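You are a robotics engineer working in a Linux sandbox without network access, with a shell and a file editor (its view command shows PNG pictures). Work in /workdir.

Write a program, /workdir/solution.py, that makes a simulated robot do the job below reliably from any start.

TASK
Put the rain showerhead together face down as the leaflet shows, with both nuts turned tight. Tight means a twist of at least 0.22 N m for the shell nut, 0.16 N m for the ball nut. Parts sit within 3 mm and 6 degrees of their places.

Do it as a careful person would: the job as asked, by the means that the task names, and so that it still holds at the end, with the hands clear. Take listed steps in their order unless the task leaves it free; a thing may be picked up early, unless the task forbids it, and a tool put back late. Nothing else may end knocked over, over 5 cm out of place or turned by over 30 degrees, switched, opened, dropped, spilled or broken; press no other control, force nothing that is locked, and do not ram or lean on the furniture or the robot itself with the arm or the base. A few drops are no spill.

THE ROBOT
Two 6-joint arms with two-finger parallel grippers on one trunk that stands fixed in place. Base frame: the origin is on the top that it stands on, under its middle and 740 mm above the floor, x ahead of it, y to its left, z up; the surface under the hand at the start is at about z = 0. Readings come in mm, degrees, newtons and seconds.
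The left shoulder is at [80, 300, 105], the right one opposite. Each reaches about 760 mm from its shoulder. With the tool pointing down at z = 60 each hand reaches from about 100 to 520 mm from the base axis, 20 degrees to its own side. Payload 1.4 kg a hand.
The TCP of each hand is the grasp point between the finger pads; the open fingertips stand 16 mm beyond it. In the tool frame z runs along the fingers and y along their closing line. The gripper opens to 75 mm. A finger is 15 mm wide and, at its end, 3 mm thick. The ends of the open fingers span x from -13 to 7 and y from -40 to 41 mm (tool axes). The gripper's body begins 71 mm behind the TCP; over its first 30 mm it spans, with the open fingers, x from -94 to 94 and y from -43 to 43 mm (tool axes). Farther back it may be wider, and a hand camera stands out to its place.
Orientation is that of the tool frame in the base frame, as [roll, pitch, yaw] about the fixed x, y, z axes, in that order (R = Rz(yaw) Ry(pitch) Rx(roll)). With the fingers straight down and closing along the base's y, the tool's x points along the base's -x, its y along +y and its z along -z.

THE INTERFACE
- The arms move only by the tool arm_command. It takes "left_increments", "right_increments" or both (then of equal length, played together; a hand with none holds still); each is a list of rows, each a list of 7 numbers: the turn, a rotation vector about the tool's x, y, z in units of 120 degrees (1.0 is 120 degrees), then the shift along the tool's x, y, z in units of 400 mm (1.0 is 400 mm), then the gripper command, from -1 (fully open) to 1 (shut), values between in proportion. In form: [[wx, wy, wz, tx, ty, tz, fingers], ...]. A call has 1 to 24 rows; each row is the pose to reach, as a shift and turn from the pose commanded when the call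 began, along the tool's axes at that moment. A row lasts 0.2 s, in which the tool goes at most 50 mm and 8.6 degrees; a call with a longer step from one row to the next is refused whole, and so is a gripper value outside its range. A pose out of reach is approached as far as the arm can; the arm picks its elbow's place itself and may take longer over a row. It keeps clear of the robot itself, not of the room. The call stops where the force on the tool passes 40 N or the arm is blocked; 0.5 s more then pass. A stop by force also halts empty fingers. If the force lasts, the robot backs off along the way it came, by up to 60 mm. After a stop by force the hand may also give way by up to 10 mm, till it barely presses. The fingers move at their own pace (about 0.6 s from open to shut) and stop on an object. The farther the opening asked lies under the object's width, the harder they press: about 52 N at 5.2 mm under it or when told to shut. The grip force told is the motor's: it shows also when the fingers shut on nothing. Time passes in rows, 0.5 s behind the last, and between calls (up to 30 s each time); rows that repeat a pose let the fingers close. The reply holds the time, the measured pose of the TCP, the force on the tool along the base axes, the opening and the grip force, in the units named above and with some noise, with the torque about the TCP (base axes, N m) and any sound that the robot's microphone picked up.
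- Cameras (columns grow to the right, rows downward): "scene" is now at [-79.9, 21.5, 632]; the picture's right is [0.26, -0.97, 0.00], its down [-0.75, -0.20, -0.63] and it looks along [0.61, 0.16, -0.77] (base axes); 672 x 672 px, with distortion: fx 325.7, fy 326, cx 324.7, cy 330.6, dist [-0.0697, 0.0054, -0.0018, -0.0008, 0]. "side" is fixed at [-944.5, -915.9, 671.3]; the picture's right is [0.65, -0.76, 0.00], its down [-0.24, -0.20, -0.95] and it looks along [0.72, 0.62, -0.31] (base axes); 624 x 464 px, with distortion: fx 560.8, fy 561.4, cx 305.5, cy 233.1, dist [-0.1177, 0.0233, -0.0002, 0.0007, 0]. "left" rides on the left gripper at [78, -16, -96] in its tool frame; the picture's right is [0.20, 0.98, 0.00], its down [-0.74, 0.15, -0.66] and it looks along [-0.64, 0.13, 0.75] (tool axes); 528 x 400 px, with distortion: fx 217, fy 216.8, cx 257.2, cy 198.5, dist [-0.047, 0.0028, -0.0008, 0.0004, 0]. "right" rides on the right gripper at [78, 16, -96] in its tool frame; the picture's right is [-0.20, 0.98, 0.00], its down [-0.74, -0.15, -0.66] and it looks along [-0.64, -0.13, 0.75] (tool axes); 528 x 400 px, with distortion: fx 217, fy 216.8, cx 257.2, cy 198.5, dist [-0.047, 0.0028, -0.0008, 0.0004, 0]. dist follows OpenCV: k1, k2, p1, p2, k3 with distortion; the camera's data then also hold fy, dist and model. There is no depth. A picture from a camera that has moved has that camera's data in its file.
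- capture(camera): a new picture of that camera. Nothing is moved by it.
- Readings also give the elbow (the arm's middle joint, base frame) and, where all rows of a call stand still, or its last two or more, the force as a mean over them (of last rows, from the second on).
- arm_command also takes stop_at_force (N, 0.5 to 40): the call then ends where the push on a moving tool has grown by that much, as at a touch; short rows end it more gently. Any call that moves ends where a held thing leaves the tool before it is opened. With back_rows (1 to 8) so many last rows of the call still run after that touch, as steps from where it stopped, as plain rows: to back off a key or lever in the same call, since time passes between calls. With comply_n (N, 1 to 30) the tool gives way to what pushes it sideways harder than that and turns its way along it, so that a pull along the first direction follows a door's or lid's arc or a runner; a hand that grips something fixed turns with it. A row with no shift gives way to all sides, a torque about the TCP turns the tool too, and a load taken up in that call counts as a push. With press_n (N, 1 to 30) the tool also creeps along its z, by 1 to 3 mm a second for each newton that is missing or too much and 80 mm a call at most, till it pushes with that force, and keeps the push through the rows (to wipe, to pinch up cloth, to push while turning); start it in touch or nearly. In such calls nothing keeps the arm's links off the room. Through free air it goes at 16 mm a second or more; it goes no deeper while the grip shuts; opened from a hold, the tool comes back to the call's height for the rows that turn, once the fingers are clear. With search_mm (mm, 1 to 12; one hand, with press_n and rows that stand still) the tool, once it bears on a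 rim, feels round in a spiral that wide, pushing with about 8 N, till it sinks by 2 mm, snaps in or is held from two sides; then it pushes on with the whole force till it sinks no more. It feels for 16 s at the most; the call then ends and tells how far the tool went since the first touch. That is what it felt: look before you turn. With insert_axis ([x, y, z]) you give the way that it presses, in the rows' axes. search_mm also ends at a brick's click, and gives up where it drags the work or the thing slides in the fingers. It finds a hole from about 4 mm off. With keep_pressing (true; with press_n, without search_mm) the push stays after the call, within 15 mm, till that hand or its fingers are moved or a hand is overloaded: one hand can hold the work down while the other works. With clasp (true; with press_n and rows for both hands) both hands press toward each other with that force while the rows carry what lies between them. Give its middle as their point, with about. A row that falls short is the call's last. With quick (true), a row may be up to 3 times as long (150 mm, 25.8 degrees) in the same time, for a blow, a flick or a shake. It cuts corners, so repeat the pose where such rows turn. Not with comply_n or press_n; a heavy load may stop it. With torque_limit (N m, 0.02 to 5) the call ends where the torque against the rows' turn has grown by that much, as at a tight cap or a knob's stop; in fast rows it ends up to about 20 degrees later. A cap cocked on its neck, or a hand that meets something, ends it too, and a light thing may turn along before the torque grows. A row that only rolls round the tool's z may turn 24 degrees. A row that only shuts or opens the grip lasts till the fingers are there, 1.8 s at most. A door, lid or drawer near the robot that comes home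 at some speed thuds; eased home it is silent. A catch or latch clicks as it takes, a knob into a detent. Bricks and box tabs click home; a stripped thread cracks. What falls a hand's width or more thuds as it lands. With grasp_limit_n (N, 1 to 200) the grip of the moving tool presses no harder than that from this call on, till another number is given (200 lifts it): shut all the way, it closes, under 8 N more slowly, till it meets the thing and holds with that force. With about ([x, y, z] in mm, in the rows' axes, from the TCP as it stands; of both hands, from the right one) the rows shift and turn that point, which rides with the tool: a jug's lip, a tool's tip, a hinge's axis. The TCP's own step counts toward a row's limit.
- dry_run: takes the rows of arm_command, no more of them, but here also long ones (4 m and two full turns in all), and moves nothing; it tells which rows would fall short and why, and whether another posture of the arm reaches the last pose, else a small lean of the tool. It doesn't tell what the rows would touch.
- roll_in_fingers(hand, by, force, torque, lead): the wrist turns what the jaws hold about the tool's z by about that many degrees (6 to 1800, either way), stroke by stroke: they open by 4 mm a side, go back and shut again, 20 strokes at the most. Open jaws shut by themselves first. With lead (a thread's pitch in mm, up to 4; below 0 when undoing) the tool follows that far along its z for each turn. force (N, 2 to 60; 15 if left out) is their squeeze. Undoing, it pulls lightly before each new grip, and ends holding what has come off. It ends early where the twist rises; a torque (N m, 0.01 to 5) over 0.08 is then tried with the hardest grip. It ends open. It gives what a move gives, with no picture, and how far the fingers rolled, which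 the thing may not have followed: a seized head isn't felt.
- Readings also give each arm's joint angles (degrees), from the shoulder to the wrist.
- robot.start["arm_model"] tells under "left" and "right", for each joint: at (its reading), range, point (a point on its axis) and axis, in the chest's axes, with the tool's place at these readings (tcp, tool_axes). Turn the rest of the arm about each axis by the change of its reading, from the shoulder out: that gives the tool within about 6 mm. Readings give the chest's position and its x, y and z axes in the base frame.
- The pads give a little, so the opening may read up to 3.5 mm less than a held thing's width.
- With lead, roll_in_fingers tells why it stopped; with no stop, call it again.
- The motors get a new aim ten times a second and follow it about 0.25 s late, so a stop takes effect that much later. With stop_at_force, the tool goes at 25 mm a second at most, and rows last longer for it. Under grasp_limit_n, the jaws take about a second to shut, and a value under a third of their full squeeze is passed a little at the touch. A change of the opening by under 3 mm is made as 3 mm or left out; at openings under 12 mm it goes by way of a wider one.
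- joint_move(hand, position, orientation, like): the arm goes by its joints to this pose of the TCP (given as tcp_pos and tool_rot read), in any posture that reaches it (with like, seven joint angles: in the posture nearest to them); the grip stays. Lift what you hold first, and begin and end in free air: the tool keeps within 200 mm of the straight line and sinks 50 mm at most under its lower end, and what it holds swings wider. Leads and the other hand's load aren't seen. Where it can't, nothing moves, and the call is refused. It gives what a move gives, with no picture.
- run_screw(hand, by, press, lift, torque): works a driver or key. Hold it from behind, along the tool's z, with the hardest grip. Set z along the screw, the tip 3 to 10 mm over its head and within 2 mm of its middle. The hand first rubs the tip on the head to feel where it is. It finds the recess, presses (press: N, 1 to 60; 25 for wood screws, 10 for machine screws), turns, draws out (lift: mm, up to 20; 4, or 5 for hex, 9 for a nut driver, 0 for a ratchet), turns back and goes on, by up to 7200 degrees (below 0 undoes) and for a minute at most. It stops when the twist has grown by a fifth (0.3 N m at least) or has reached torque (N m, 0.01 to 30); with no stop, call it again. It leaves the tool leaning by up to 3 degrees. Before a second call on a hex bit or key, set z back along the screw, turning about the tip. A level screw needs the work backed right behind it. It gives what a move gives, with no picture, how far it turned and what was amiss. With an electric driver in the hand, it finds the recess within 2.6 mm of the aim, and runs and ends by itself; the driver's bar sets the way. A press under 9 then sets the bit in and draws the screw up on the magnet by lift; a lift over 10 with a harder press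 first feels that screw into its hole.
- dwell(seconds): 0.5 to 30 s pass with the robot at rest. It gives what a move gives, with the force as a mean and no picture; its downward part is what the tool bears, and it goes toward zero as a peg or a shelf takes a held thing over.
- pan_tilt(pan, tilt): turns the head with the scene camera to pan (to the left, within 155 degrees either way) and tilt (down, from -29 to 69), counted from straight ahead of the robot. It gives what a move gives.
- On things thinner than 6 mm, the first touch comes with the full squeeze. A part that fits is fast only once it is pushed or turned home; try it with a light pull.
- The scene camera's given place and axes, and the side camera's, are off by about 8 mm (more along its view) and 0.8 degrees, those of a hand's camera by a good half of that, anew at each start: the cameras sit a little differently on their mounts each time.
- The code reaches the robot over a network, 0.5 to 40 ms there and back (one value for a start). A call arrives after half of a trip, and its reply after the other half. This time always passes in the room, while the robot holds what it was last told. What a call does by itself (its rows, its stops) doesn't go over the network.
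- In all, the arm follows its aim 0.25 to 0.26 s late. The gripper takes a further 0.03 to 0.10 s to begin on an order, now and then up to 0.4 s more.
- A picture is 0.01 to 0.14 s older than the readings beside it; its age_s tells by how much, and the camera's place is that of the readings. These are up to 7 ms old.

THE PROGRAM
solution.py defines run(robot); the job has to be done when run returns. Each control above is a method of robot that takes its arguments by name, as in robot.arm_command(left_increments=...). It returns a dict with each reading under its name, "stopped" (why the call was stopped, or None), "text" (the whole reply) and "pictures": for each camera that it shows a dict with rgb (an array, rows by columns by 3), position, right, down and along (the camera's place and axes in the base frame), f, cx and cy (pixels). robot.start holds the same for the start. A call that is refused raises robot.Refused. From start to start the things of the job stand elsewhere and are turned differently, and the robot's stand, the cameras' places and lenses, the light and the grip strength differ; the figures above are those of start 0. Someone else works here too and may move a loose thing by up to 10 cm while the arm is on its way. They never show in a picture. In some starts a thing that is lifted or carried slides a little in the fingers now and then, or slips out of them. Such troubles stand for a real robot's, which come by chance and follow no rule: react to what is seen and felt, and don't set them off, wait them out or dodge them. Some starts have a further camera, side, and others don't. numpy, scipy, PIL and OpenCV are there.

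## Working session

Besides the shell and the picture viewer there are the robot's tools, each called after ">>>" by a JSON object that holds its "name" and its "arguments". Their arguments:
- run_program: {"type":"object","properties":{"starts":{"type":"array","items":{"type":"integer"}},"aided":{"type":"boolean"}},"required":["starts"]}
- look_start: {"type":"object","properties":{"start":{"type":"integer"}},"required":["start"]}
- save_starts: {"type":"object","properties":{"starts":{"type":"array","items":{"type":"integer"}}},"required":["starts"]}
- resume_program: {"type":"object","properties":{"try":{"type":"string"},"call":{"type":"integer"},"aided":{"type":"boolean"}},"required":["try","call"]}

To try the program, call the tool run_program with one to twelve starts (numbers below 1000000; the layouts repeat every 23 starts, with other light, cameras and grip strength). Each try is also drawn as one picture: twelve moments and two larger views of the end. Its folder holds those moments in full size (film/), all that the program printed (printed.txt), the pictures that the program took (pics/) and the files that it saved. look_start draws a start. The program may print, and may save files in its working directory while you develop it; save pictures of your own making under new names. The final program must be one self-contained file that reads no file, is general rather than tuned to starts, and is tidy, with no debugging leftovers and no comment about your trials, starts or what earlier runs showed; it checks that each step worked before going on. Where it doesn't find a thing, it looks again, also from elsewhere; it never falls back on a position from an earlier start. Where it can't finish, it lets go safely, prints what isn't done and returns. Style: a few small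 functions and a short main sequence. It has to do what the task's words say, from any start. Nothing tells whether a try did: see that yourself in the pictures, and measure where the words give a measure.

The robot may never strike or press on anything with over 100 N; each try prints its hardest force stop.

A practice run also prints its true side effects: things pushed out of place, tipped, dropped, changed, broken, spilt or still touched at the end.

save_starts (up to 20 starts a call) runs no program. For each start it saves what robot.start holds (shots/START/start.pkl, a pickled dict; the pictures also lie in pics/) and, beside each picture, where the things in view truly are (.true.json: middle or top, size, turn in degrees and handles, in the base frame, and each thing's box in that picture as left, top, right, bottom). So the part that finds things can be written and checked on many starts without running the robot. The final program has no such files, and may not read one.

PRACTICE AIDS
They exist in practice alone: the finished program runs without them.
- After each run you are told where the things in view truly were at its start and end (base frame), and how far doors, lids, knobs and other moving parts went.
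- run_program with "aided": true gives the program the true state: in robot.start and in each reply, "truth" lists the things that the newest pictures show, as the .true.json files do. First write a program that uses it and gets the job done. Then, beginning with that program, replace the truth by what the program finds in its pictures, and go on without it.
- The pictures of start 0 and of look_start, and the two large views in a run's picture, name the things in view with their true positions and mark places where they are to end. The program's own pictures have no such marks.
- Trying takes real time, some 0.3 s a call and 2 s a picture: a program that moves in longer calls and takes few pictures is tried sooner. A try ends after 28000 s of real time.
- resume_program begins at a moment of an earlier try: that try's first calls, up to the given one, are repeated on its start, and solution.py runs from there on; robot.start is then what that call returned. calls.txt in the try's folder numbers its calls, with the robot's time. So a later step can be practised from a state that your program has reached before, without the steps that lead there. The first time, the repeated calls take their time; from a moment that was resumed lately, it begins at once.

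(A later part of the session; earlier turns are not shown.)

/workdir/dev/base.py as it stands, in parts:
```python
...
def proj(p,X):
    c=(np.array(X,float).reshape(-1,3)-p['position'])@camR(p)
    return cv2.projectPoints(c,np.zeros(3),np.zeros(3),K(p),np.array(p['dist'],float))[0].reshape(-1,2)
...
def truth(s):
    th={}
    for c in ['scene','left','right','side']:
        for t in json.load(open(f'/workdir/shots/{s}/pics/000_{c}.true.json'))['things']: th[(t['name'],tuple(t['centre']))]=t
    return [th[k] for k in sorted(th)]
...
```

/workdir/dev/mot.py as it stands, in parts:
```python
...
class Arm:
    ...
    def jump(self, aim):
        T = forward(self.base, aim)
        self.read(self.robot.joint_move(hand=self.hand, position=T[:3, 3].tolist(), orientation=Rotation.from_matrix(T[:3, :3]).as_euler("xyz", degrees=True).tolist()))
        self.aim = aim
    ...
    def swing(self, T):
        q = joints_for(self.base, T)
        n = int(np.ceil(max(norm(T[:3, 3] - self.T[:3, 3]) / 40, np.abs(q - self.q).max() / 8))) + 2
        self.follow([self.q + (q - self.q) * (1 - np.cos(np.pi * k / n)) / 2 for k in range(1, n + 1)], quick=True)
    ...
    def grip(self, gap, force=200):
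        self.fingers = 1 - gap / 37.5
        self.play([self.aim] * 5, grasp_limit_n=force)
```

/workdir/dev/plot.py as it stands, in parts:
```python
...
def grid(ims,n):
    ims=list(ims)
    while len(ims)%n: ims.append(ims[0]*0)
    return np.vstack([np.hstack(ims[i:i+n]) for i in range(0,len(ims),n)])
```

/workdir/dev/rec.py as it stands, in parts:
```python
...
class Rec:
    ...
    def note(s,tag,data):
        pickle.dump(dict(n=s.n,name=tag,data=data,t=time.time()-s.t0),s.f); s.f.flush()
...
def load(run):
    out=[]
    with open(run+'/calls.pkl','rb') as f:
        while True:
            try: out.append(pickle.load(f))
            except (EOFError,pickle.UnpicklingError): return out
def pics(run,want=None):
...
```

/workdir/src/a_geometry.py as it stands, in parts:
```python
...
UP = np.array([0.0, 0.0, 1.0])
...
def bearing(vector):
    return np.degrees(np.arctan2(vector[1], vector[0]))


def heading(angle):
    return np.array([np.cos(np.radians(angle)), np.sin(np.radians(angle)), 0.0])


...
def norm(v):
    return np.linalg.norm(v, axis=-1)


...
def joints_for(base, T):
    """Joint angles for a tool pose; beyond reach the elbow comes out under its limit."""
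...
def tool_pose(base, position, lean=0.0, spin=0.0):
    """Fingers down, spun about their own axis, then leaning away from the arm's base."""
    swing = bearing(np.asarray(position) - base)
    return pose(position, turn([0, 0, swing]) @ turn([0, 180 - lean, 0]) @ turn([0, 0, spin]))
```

```bash
cd /workdir; grep -v -E "^(left_|right_|chest|head|left joints)" runs/011_start13/printed.txt
```

```text
8 tcp [416.6 246.2 124.4] gap 75.0 0.1 F [-9.0, 2.7, -4.2] [-0.08, -0.04, 0.03] [('face plate', [418.0, 245.0, 38.0], -14.0, 0)]
13 tcp [418.2 245.5  66.2] gap 75.0 0.0 F [1.7, 0.0, 3.8] [0.0, 0.08, -0.02] [('face plate', [418.0, 245.0, 38.0], -14.0, 0)]
18 tcp [418.4 244.4  64.8] gap 25.6 32.5 F [6.4, -1.3, 6.7] [0.27, 0.06, -0.07] [('face plate', [418.0, 246.0, 38.0], -14.0, 0)]
23 tcp [420.6 246.2 118.5] gap 25.4 30.7 F [-9.8, 1.3, -7.5] [-0.05, -0.15, 0.05] [('face plate', [422.0, 247.0, 90.0], -14.0, 1)]
28 tcp [229.5  -4.  113.4] gap 25.3 30.7 F [4.6, -8.0, 0.2] [0.04, -0.03, 0.03] [('face plate', [229.0, 13.0, 82.0], -65.0, 1)]
33 tcp [229.6  -0.4  68.1] gap 25.4 31.2 F [1.0, -8.3, 8.8] [0.49, -0.36, -0.01] [('face plate', [227.0, 17.0, 38.0], -66.0, 0)]
39 tcp [230.1   0.1 128.9] gap 74.6 0.1 F [-4.1, 5.9, -4.1] [-0.04, -0.03, 0.0] [('face plate', [227.0, 17.0, 38.0], -66.0, 0)]
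45 tcp [226.2 347.2  38.9] gap 74.6 0.0 F [0.5, -1.3, 2.4] [0.07, 0.07, 0.02] [('shell nut', [227.0, 347.0, 5.0], 40.0, 0)]
25 [226.6 346.2  24.9] [-0.3, 0.8, 3.2]
20 [226.5 347.4  19.1] [-1.2, -1.0, 3.0]
15 [226.2 346.1  16.3] [0.6, 0.7, 6.2]
10 [226.  347.3  16. ] [2.3, -0.7, 10.8]
55 tcp [228.1 347.8  22. ] gap 41.0 26.0 F [-1.3, -0.5, 1.3] [0.05, -0.02, -0.02] [('shell nut', [231.0, 342.0, 6.0], 39.0, 0)]
61 tcp [227.4   0.3 117.1] gap 41.0 25.8 F [-3.7, 8.0, -4.3] [-0.06, 0.01, 0.02] [('face plate', [227.0, 17.0, 38.0], -66.0, 0), ('shell nut', [224.0, 20.0, 99.0], -37.0, 1)]
66 tcp [231.4  -3.4 103.7] gap 41.0 25.5 F [0.0, -0.8, 1.8] [0.05, 0.04, 0.06] [('face plate', [227.0, 17.0, 38.0], -66.0, 0), ('shell nut', [226.0, 16.0, 86.0], -37.0, 1)]
71 tcp [232.4  -2.9 103.8] gap 41.0 26.0 F [-0.6, -1.6, 0.5] [0.03, 0.05, 0.04] [('face plate', [227.0, 17.0, 38.0], -66.0, 0), ('shell nut', [227.0, 16.0, 86.0], -37.0, 1)]
76 tcp [232.3  -3.4 103. ] gap 41.0 26.1 F [2.7, -5.6, 2.6] [0.05, 0.01, 0.01] [('face plate', [227.0, 17.0, 38.0], -66.0, 0), ('shell nut', [227.0, 16.0, 85.0], -37.0, 0)]
clock: 84.2
81 tcp [230.7  -5.1  77.6] gap 40.6 31.2 F [3.0, -3.5, 7.6] [0.1, 0.21, 0.09] [('face plate', [227.0, 17.0, 38.0], -66.0, 0), ('shell nut', [227.0, 17.0, 60.0], -38.0, 0)]
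clock: 141.6
fingers rolled: 1.0
strokes: 1
stopped: the grip shut on nothing
86 tcp [231.8  -9.8  91.2] gap 25.8 15.6 F [0.4, -0.4, 0.8] [0.03, -0.02, 0.03] [('face plate', [228.0, 17.0, 38.0], -66.0, 0), ('shell nut', [228.0, 17.0, 60.0], -38.0, 0)]
clock: 168.3
fingers rolled: 3.0
strokes: 3
stopped: the arm has no room for the strokes
91 tcp [234.3  -5.6  88.5] gap 26.2 16.7 F [2.8, -4.3, 3.0] [-0.04, -0.02, 0.09] [('face plate', [229.0, 16.0, 38.0], -66.0, 0), ('shell nut', [229.0, 16.0, 60.0], -38.0, 0)]
clock: 184.6
fingers rolled: 0.0
strokes: 0
stopped: the grip shut on nothing
96 tcp [236.3  -7.2  86.9] gap 33.4 15.5 F [3.8, -5.5, 0.6] [-0.15, -0.11, 0.06] [('face plate', [229.0, 16.0, 39.0], -66.0, 1), ('shell nut', [229.0, 16.0, 62.0], -38.0, 1)]
```

View /workdir/runs/011_start13/film.png

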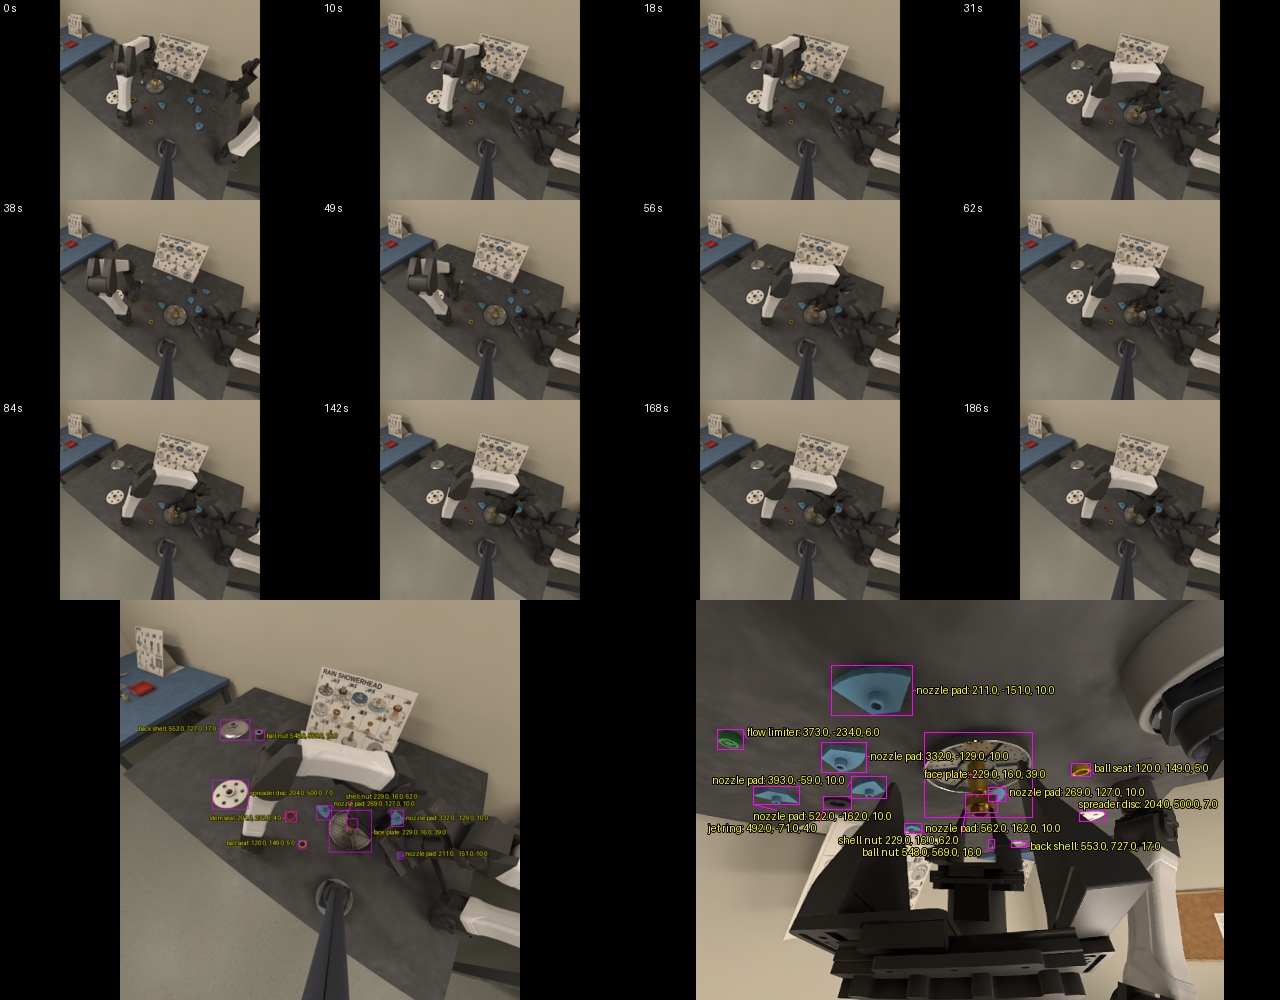

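```bash
cd /workdir
python - <<'E'
import sys; sys.path[:0]=['dev','src']
from rec import pics
from plot import *
P=pics('runs/011_start13')
L=[p for p in P if p['cam']=='left']; R=[p for p in P if p['cam']=='right']
z=lambda p,x,y,w=160:cv2.resize(p['pic']['rgb'][y:y+w,x:x+w,::-1],(480,480),interpolation=cv2.INTER_CUBIC)
g=lambda im:(255*(im/255.)**.7).astype(np.uint8)
cv2.imwrite('m1.png',g(grid([z(L[1],130,0,260),z(L[2],130,0,260),z(L[8],180,90),z(L[11],180,70),z(L[12],180,70),z(R[6],220,90,130),z(R[11],220,110,130),z(R[12],220,110,130)],4)))
E
```

```text
(no output)
```

View /workdir/m1.png

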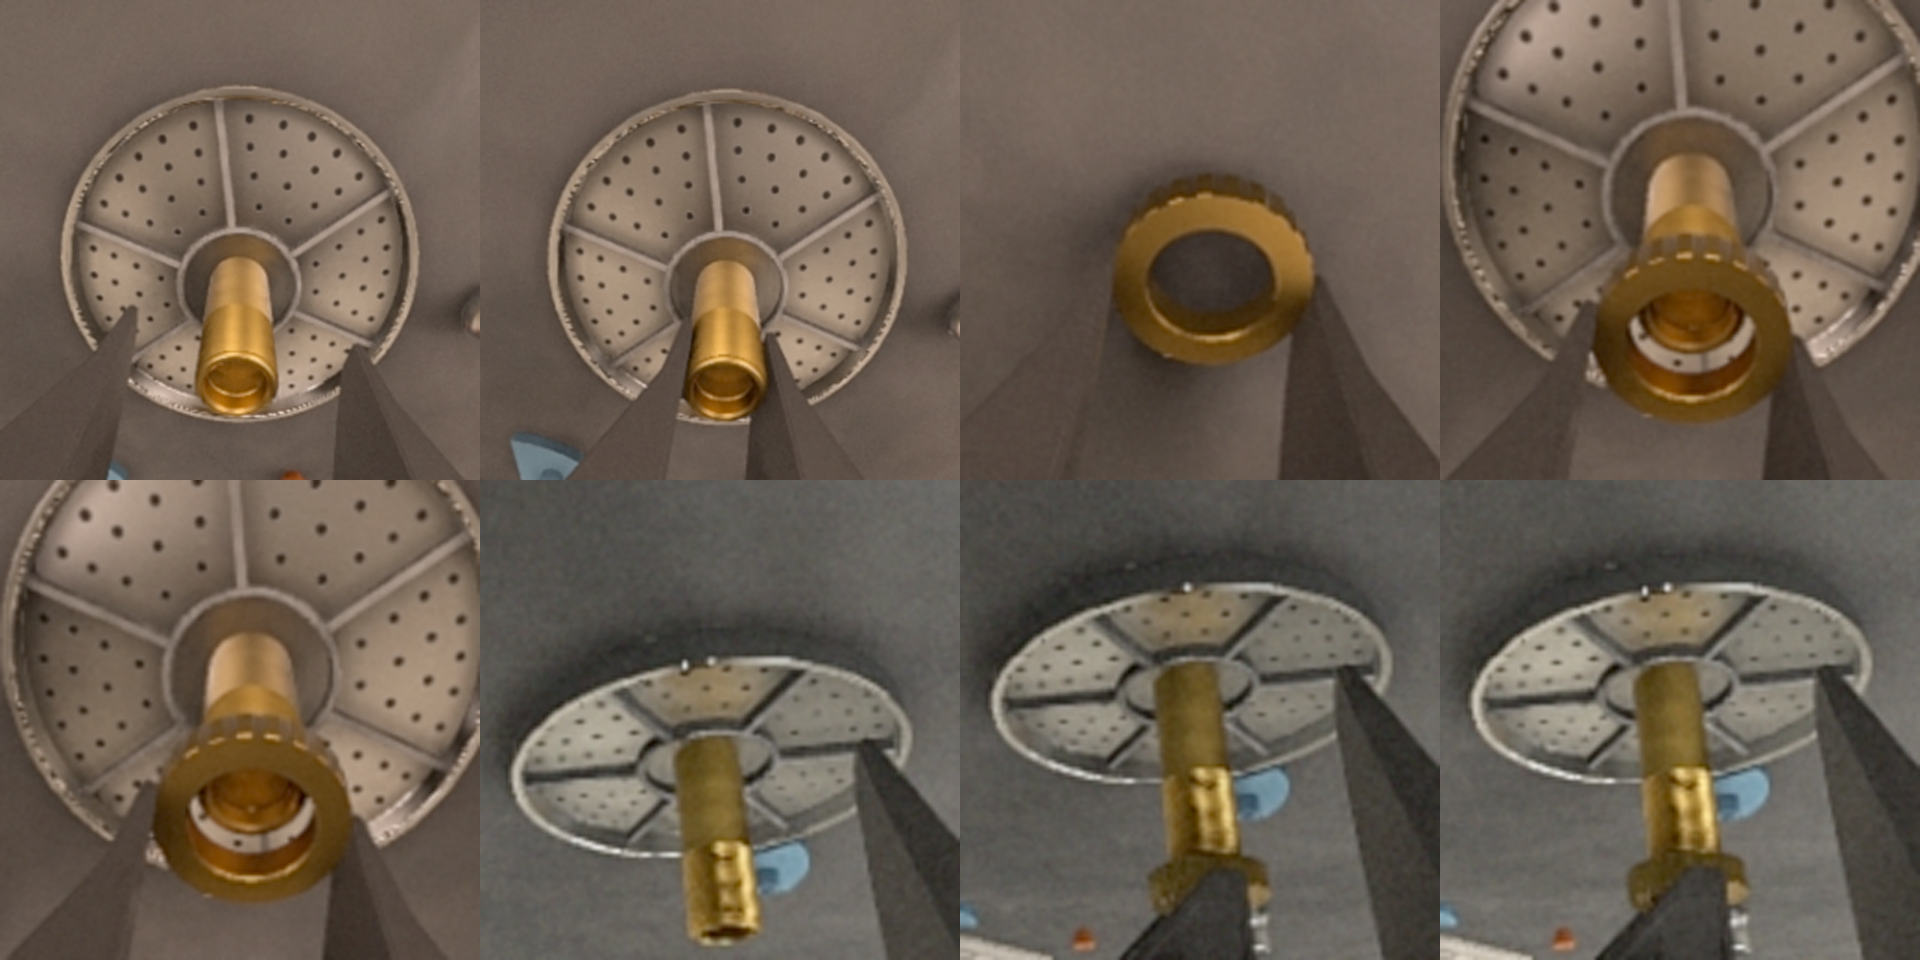

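```bash
cd /workdir; cat dev/crops.py; python - <<'E'
import pickle,cv2,numpy as np,sys
sys.path[:0]=['dev','src']
from plot import grid
from base import *
d=pickle.load(open('runs/005_start0/log.pkl','rb'))
L=d['log']; T=truth(0)+[dict(name='ball nut',centre=[418,517,16])]
ims=[]
for i in (3,4,5,6,7,8,9,10,11,21,22,23,27,28,29,30,31,32,33,34,35,42,43,44):
    p=L[i]['pic']; c=min((t['centre'] for t in T if t['name']==L[i]['tag']),key=lambda c:np.linalg.norm(np.array(c)-L[i]['cmd'][0]))
    u=proj(p,c)[0]; im=p['rgb'][...,::-1]
    g=cv2.GaussianBlur(im.astype(np.float32),(0,0),1.5); e=np.abs(cv2.Laplacian(g,-1)).sum(2); e=cv2.GaussianBlur(e,(0,0),12)
    yy,xx=np.mgrid[:400,:528]; e*=np.hypot(xx-u[0],yy-u[1])<30; y,x=np.unravel_index(e.argmax(),e.shape)
    w=130 if L[i]['tag'] in('nozzle pad','jet ring') else 96 if L[i]['tag'] in('ball nut','stem seal') else 72
    c=cv2.resize(cv2.getRectSubPix(np.ascontiguousarray(im),(w,w),(float(x),float(y))),(320,320),interpolation=cv2.INTER_CUBIC)[::-1,::-1]
    ims.append((255*(c/255.)**.7).astype(np.uint8))
cv2.imwrite('m1.png',grid(ims,6))
E
```

```text
from base import *
D=pickle.load(open('/workdir/runs/005_start0/log.pkl','rb'))['log']
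def up(im,f): return cv2.resize(im[::-1,::-1,::-1],None,fx=f,fy=f,interpolation=cv2.INTER_CUBIC)
sel=[0,1,12,13,18,19]
ims=[up(D[i]['pic']['rgb'][:300],1.6) for i in sel]
cv2.imwrite('/workdir/m1.png',np.vstack([np.hstack(ims[i:i+2]) for i in (0,2,4)]))
T=truth(0)+[dict(name='ball nut',centre=[418,517,16],size=[35,35,35])]
out=[]
for i,d in enumerate(D):
    if d['tag'] in('back shell','face plate','spreader disc'): continue
    if d['tag']=='nozzle pad' and i>26: continue
    c=min([t for t in T if t['name']==d['tag']],key=lambda t:np.linalg.norm(t['centre']-d['cmd'][0]))['centre']
    u=proj(d['pic'],c)[0]
    im=cv2.getRectSubPix(d['pic']['rgb'],(110,110),tuple(u))
    im=up(im,3).copy(); im=np.clip(im*1.5,0,255).astype(np.uint8); cv2.putText(im,str(i),(3,20),0,.6,(0,255,255)); cv2.drawMarker(im,(165,165),(0,0,255),0,6); out.append(im)
while len(out)%6: out.append(out[0]*0)
cv2.imwrite('/workdir/m2.png',np.vstack([np.hstack(out[i:i+6]) for i in range(0,len(out),6)]))
```

View /workdir/m1.png

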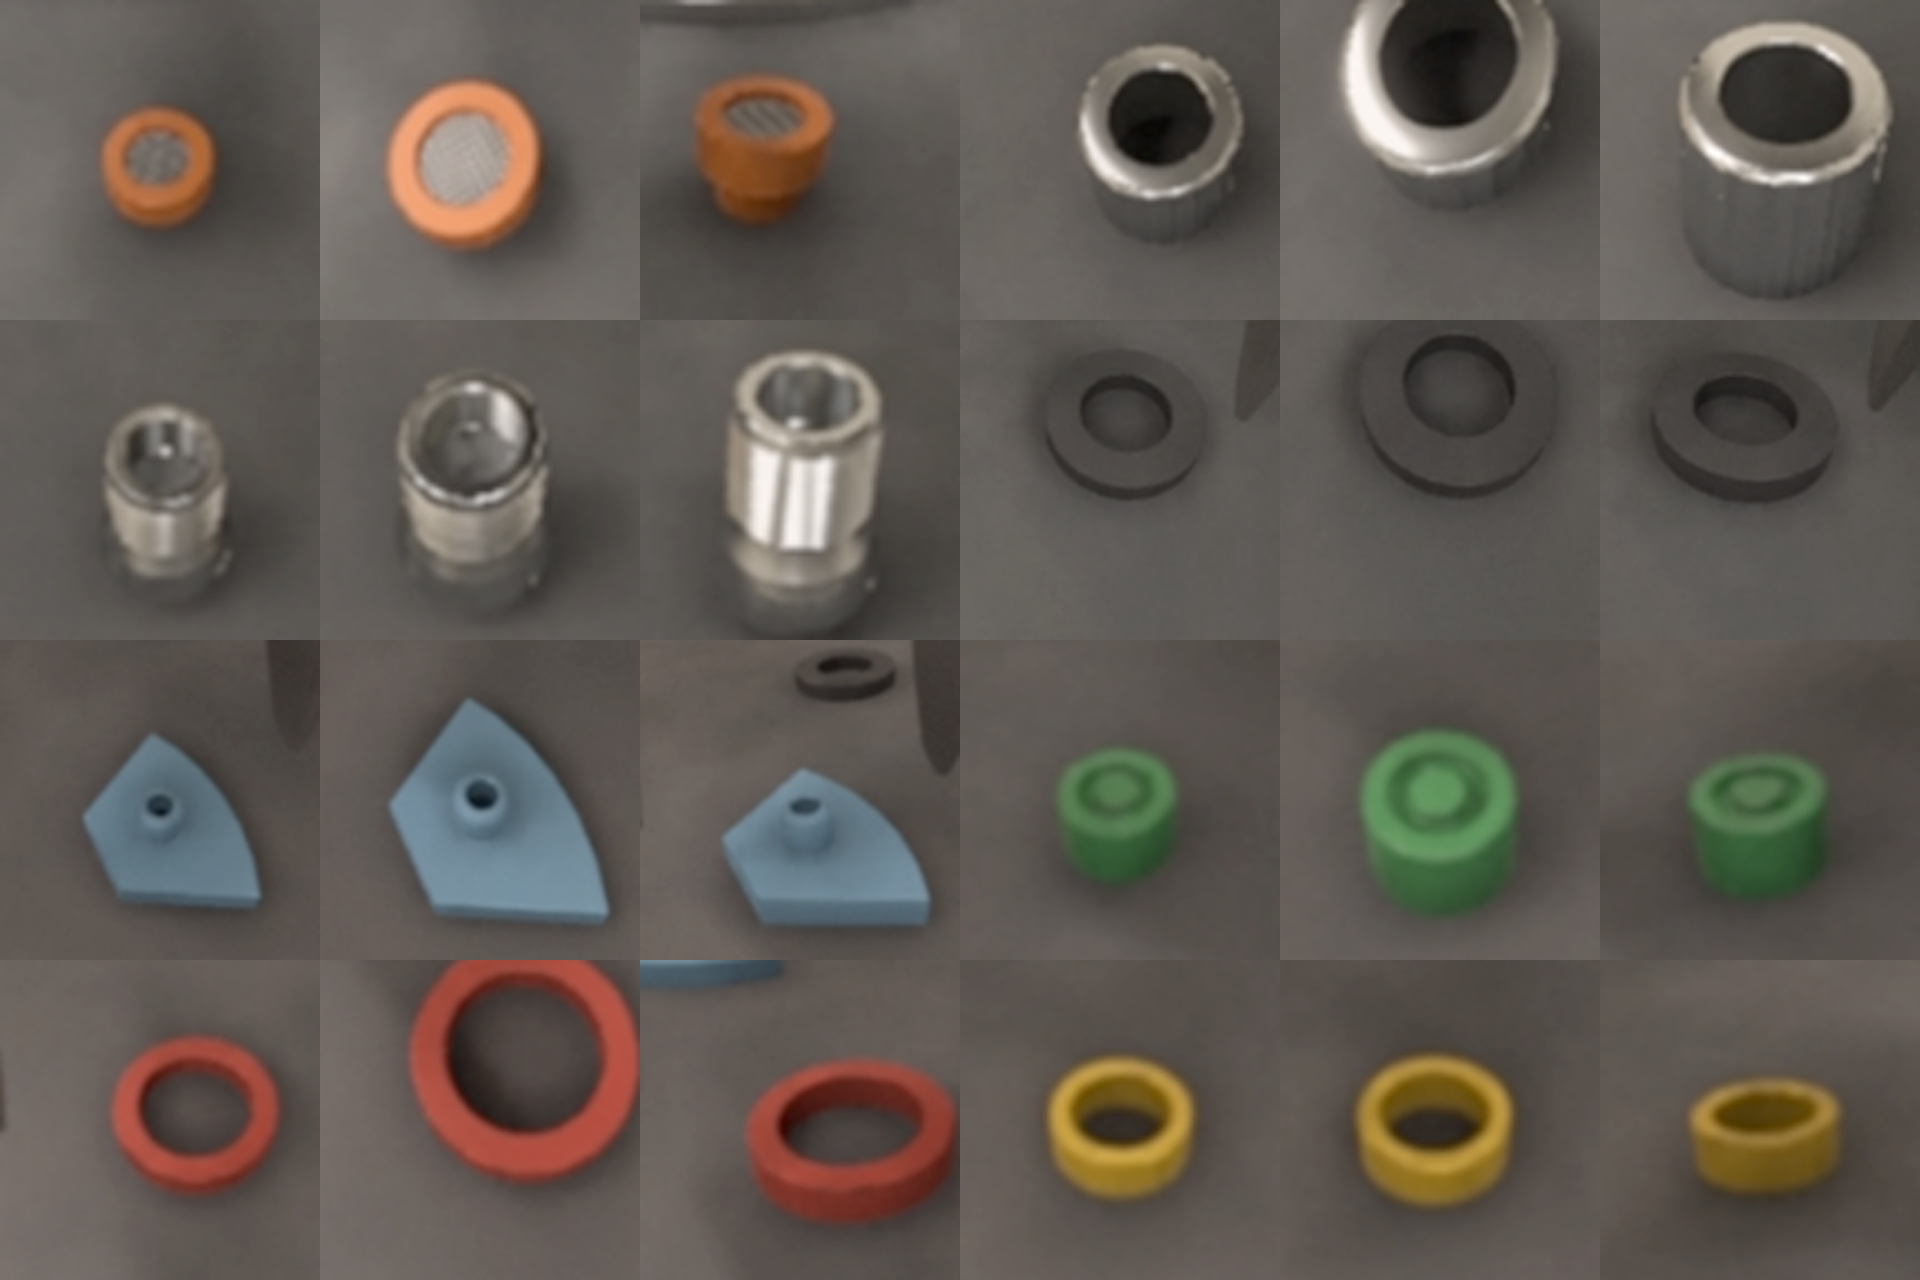

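```bash
cd /workdir; cat > dev/x2.py <<'E'
from mot import *
from rec import Rec
np.set_printoptions(precision=1,suppress=True,linewidth=170)
def run(robot):
    r=Rec(robot); a=Arm(r,'left'); b=Arm(r,'right')
    for x in (a,b): x.jump(joints_for(x.base,tool_pose(x.base,x.base+[230,0,150])))
    S=np.array([330,30,0.])
    a.swing(tool_pose(a.base,S+UP*105))
    for lean,rad,z in ((55,330,190),):
      b.swing(tool_pose(b.base,b.base+heading(bearing(S-b.base)-25)*(rad-60)+UP*z,lean))
      b.swing(tool_pose(b.base,b.base+heading(bearing(S-b.base))*290+UP*260,lean))
      for spin in (-105,-75,-30,15,60,105):
        a.swing(tool_pose(a.base,S+UP*105,0,spin)); r.note('tag','side'); r.capture(camera='right'); r.capture(camera='left')
    a.swing(tool_pose(a.base,S+UP*105,0,-75))
    for g in (50,25,0):
        a.grip(g); r.capture(camera='right'); r.capture(camera='left')
E
cat > solution.py <<'E'
import sys; sys.path.insert(0,'/workdir/dev')
from x2 import run
E
```

```text
(no output)
```

>>> {"name": "run_program", "arguments": {"starts": [13], "aided": true}}

```text
start 13: the program ran to its end; ended at 38 s after 34 calls; force stops 0; side effects: none; picture: runs/012_start13/film.png
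truly, at the start (base frame, mm): face plate middle [418.0, 245.0, 38.0], turned -14.0 degrees; nozzle pad middle [269.0, 127.0, 10.0], turned 145.0 degrees; nozzle pad middle [332.0, -129.0, 10.0], turned 88.0 degrees; nozzle pad middle [211.0, -151.0, 10.0], turned -127.0 degrees; nozzle pad middle [562.0, 162.0, 10.0], turned 153.0 degrees; nozzle pad middle [393.0, -59.0, 10.0], turned -95.0 degrees; nozzle pad middle [522.0, -162.0, 10.0], turned 8.0 degrees; jet ring middle [492.0, -71.0, 4.0], turned 59.0 degrees; spreader disc middle [204.0, 500.0, 7.0], turned 125.0 degrees; stem seal middle [201.0, 232.0, 4.0], turned 120.0 degrees; back shell middle [553.0, 727.0, 17.0], turned 141.0 degrees; flow limiter middle [373.0, -234.0, 6.0], turned -136.0 degrees; ball seat middle [120.0, 149.0, 5.0], turned -25.0 degrees; ball joint middle [408.0, 361.0, 20.0], turned 119.0 degrees; inlet strainer middle [548.0, 304.0, 8.0], turned -42.0 degrees; shell nut middle [227.0, 347.0, 5.0], turned 40.0 degrees
truly, at the end (base frame, mm): face plate middle [418.0, 245.0, 38.0], turned -14.0 degrees; nozzle pad middle [269.0, 127.0, 10.0], turned 145.0 degrees; nozzle pad middle [332.0, -129.0, 10.0], turned 88.0 degrees; nozzle pad middle [211.0, -151.0, 10.0], turned -127.0 degrees; nozzle pad middle [562.0, 162.0, 10.0], turned 153.0 degrees; nozzle pad middle [393.0, -59.0, 10.0], turned -95.0 degrees; nozzle pad middle [522.0, -162.0, 10.0], turned 8.0 degrees; jet ring middle [492.0, -71.0, 4.0], turned 59.0 degrees; spreader disc middle [204.0, 500.0, 7.0], turned 125.0 degrees; stem seal middle [201.0, 232.0, 4.0], turned 120.0 degrees; back shell middle [553.0, 727.0, 17.0], turned 141.0 degrees; flow limiter middle [373.0, -234.0, 6.0], turned -136.0 degrees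; ball seat middle [120.0, 149.0, 5.0], turned -25.0 degrees; ball joint middle [408.0, 361.0, 20.0], turned 119.0 degrees; inlet strainer middle [548.0, 304.0, 8.0], turned -42.0 degrees; shell nut middle [227.0, 347.0, 5.0], turned 40.0 degrees
```

```bash
cd /workdir; python - <<'E'
import sys; sys.path[:0]=['dev','src']
from rec import pics
from plot import *
P=pics('runs/012_start13')
R=[p for p in P if p['cam']=='right']
g=lambda im:(255*(im/255.)**.55).astype(np.uint8)
cv2.imwrite('m1.png',g(grid([cv2.resize(p['pic']['rgb'][:300,110:410,::-1][::-1,::-1],(480,480),interpolation=cv2.INTER_CUBIC) for p in R[:6]+R[7:]],4)))
E
```

```text
(no output)
```

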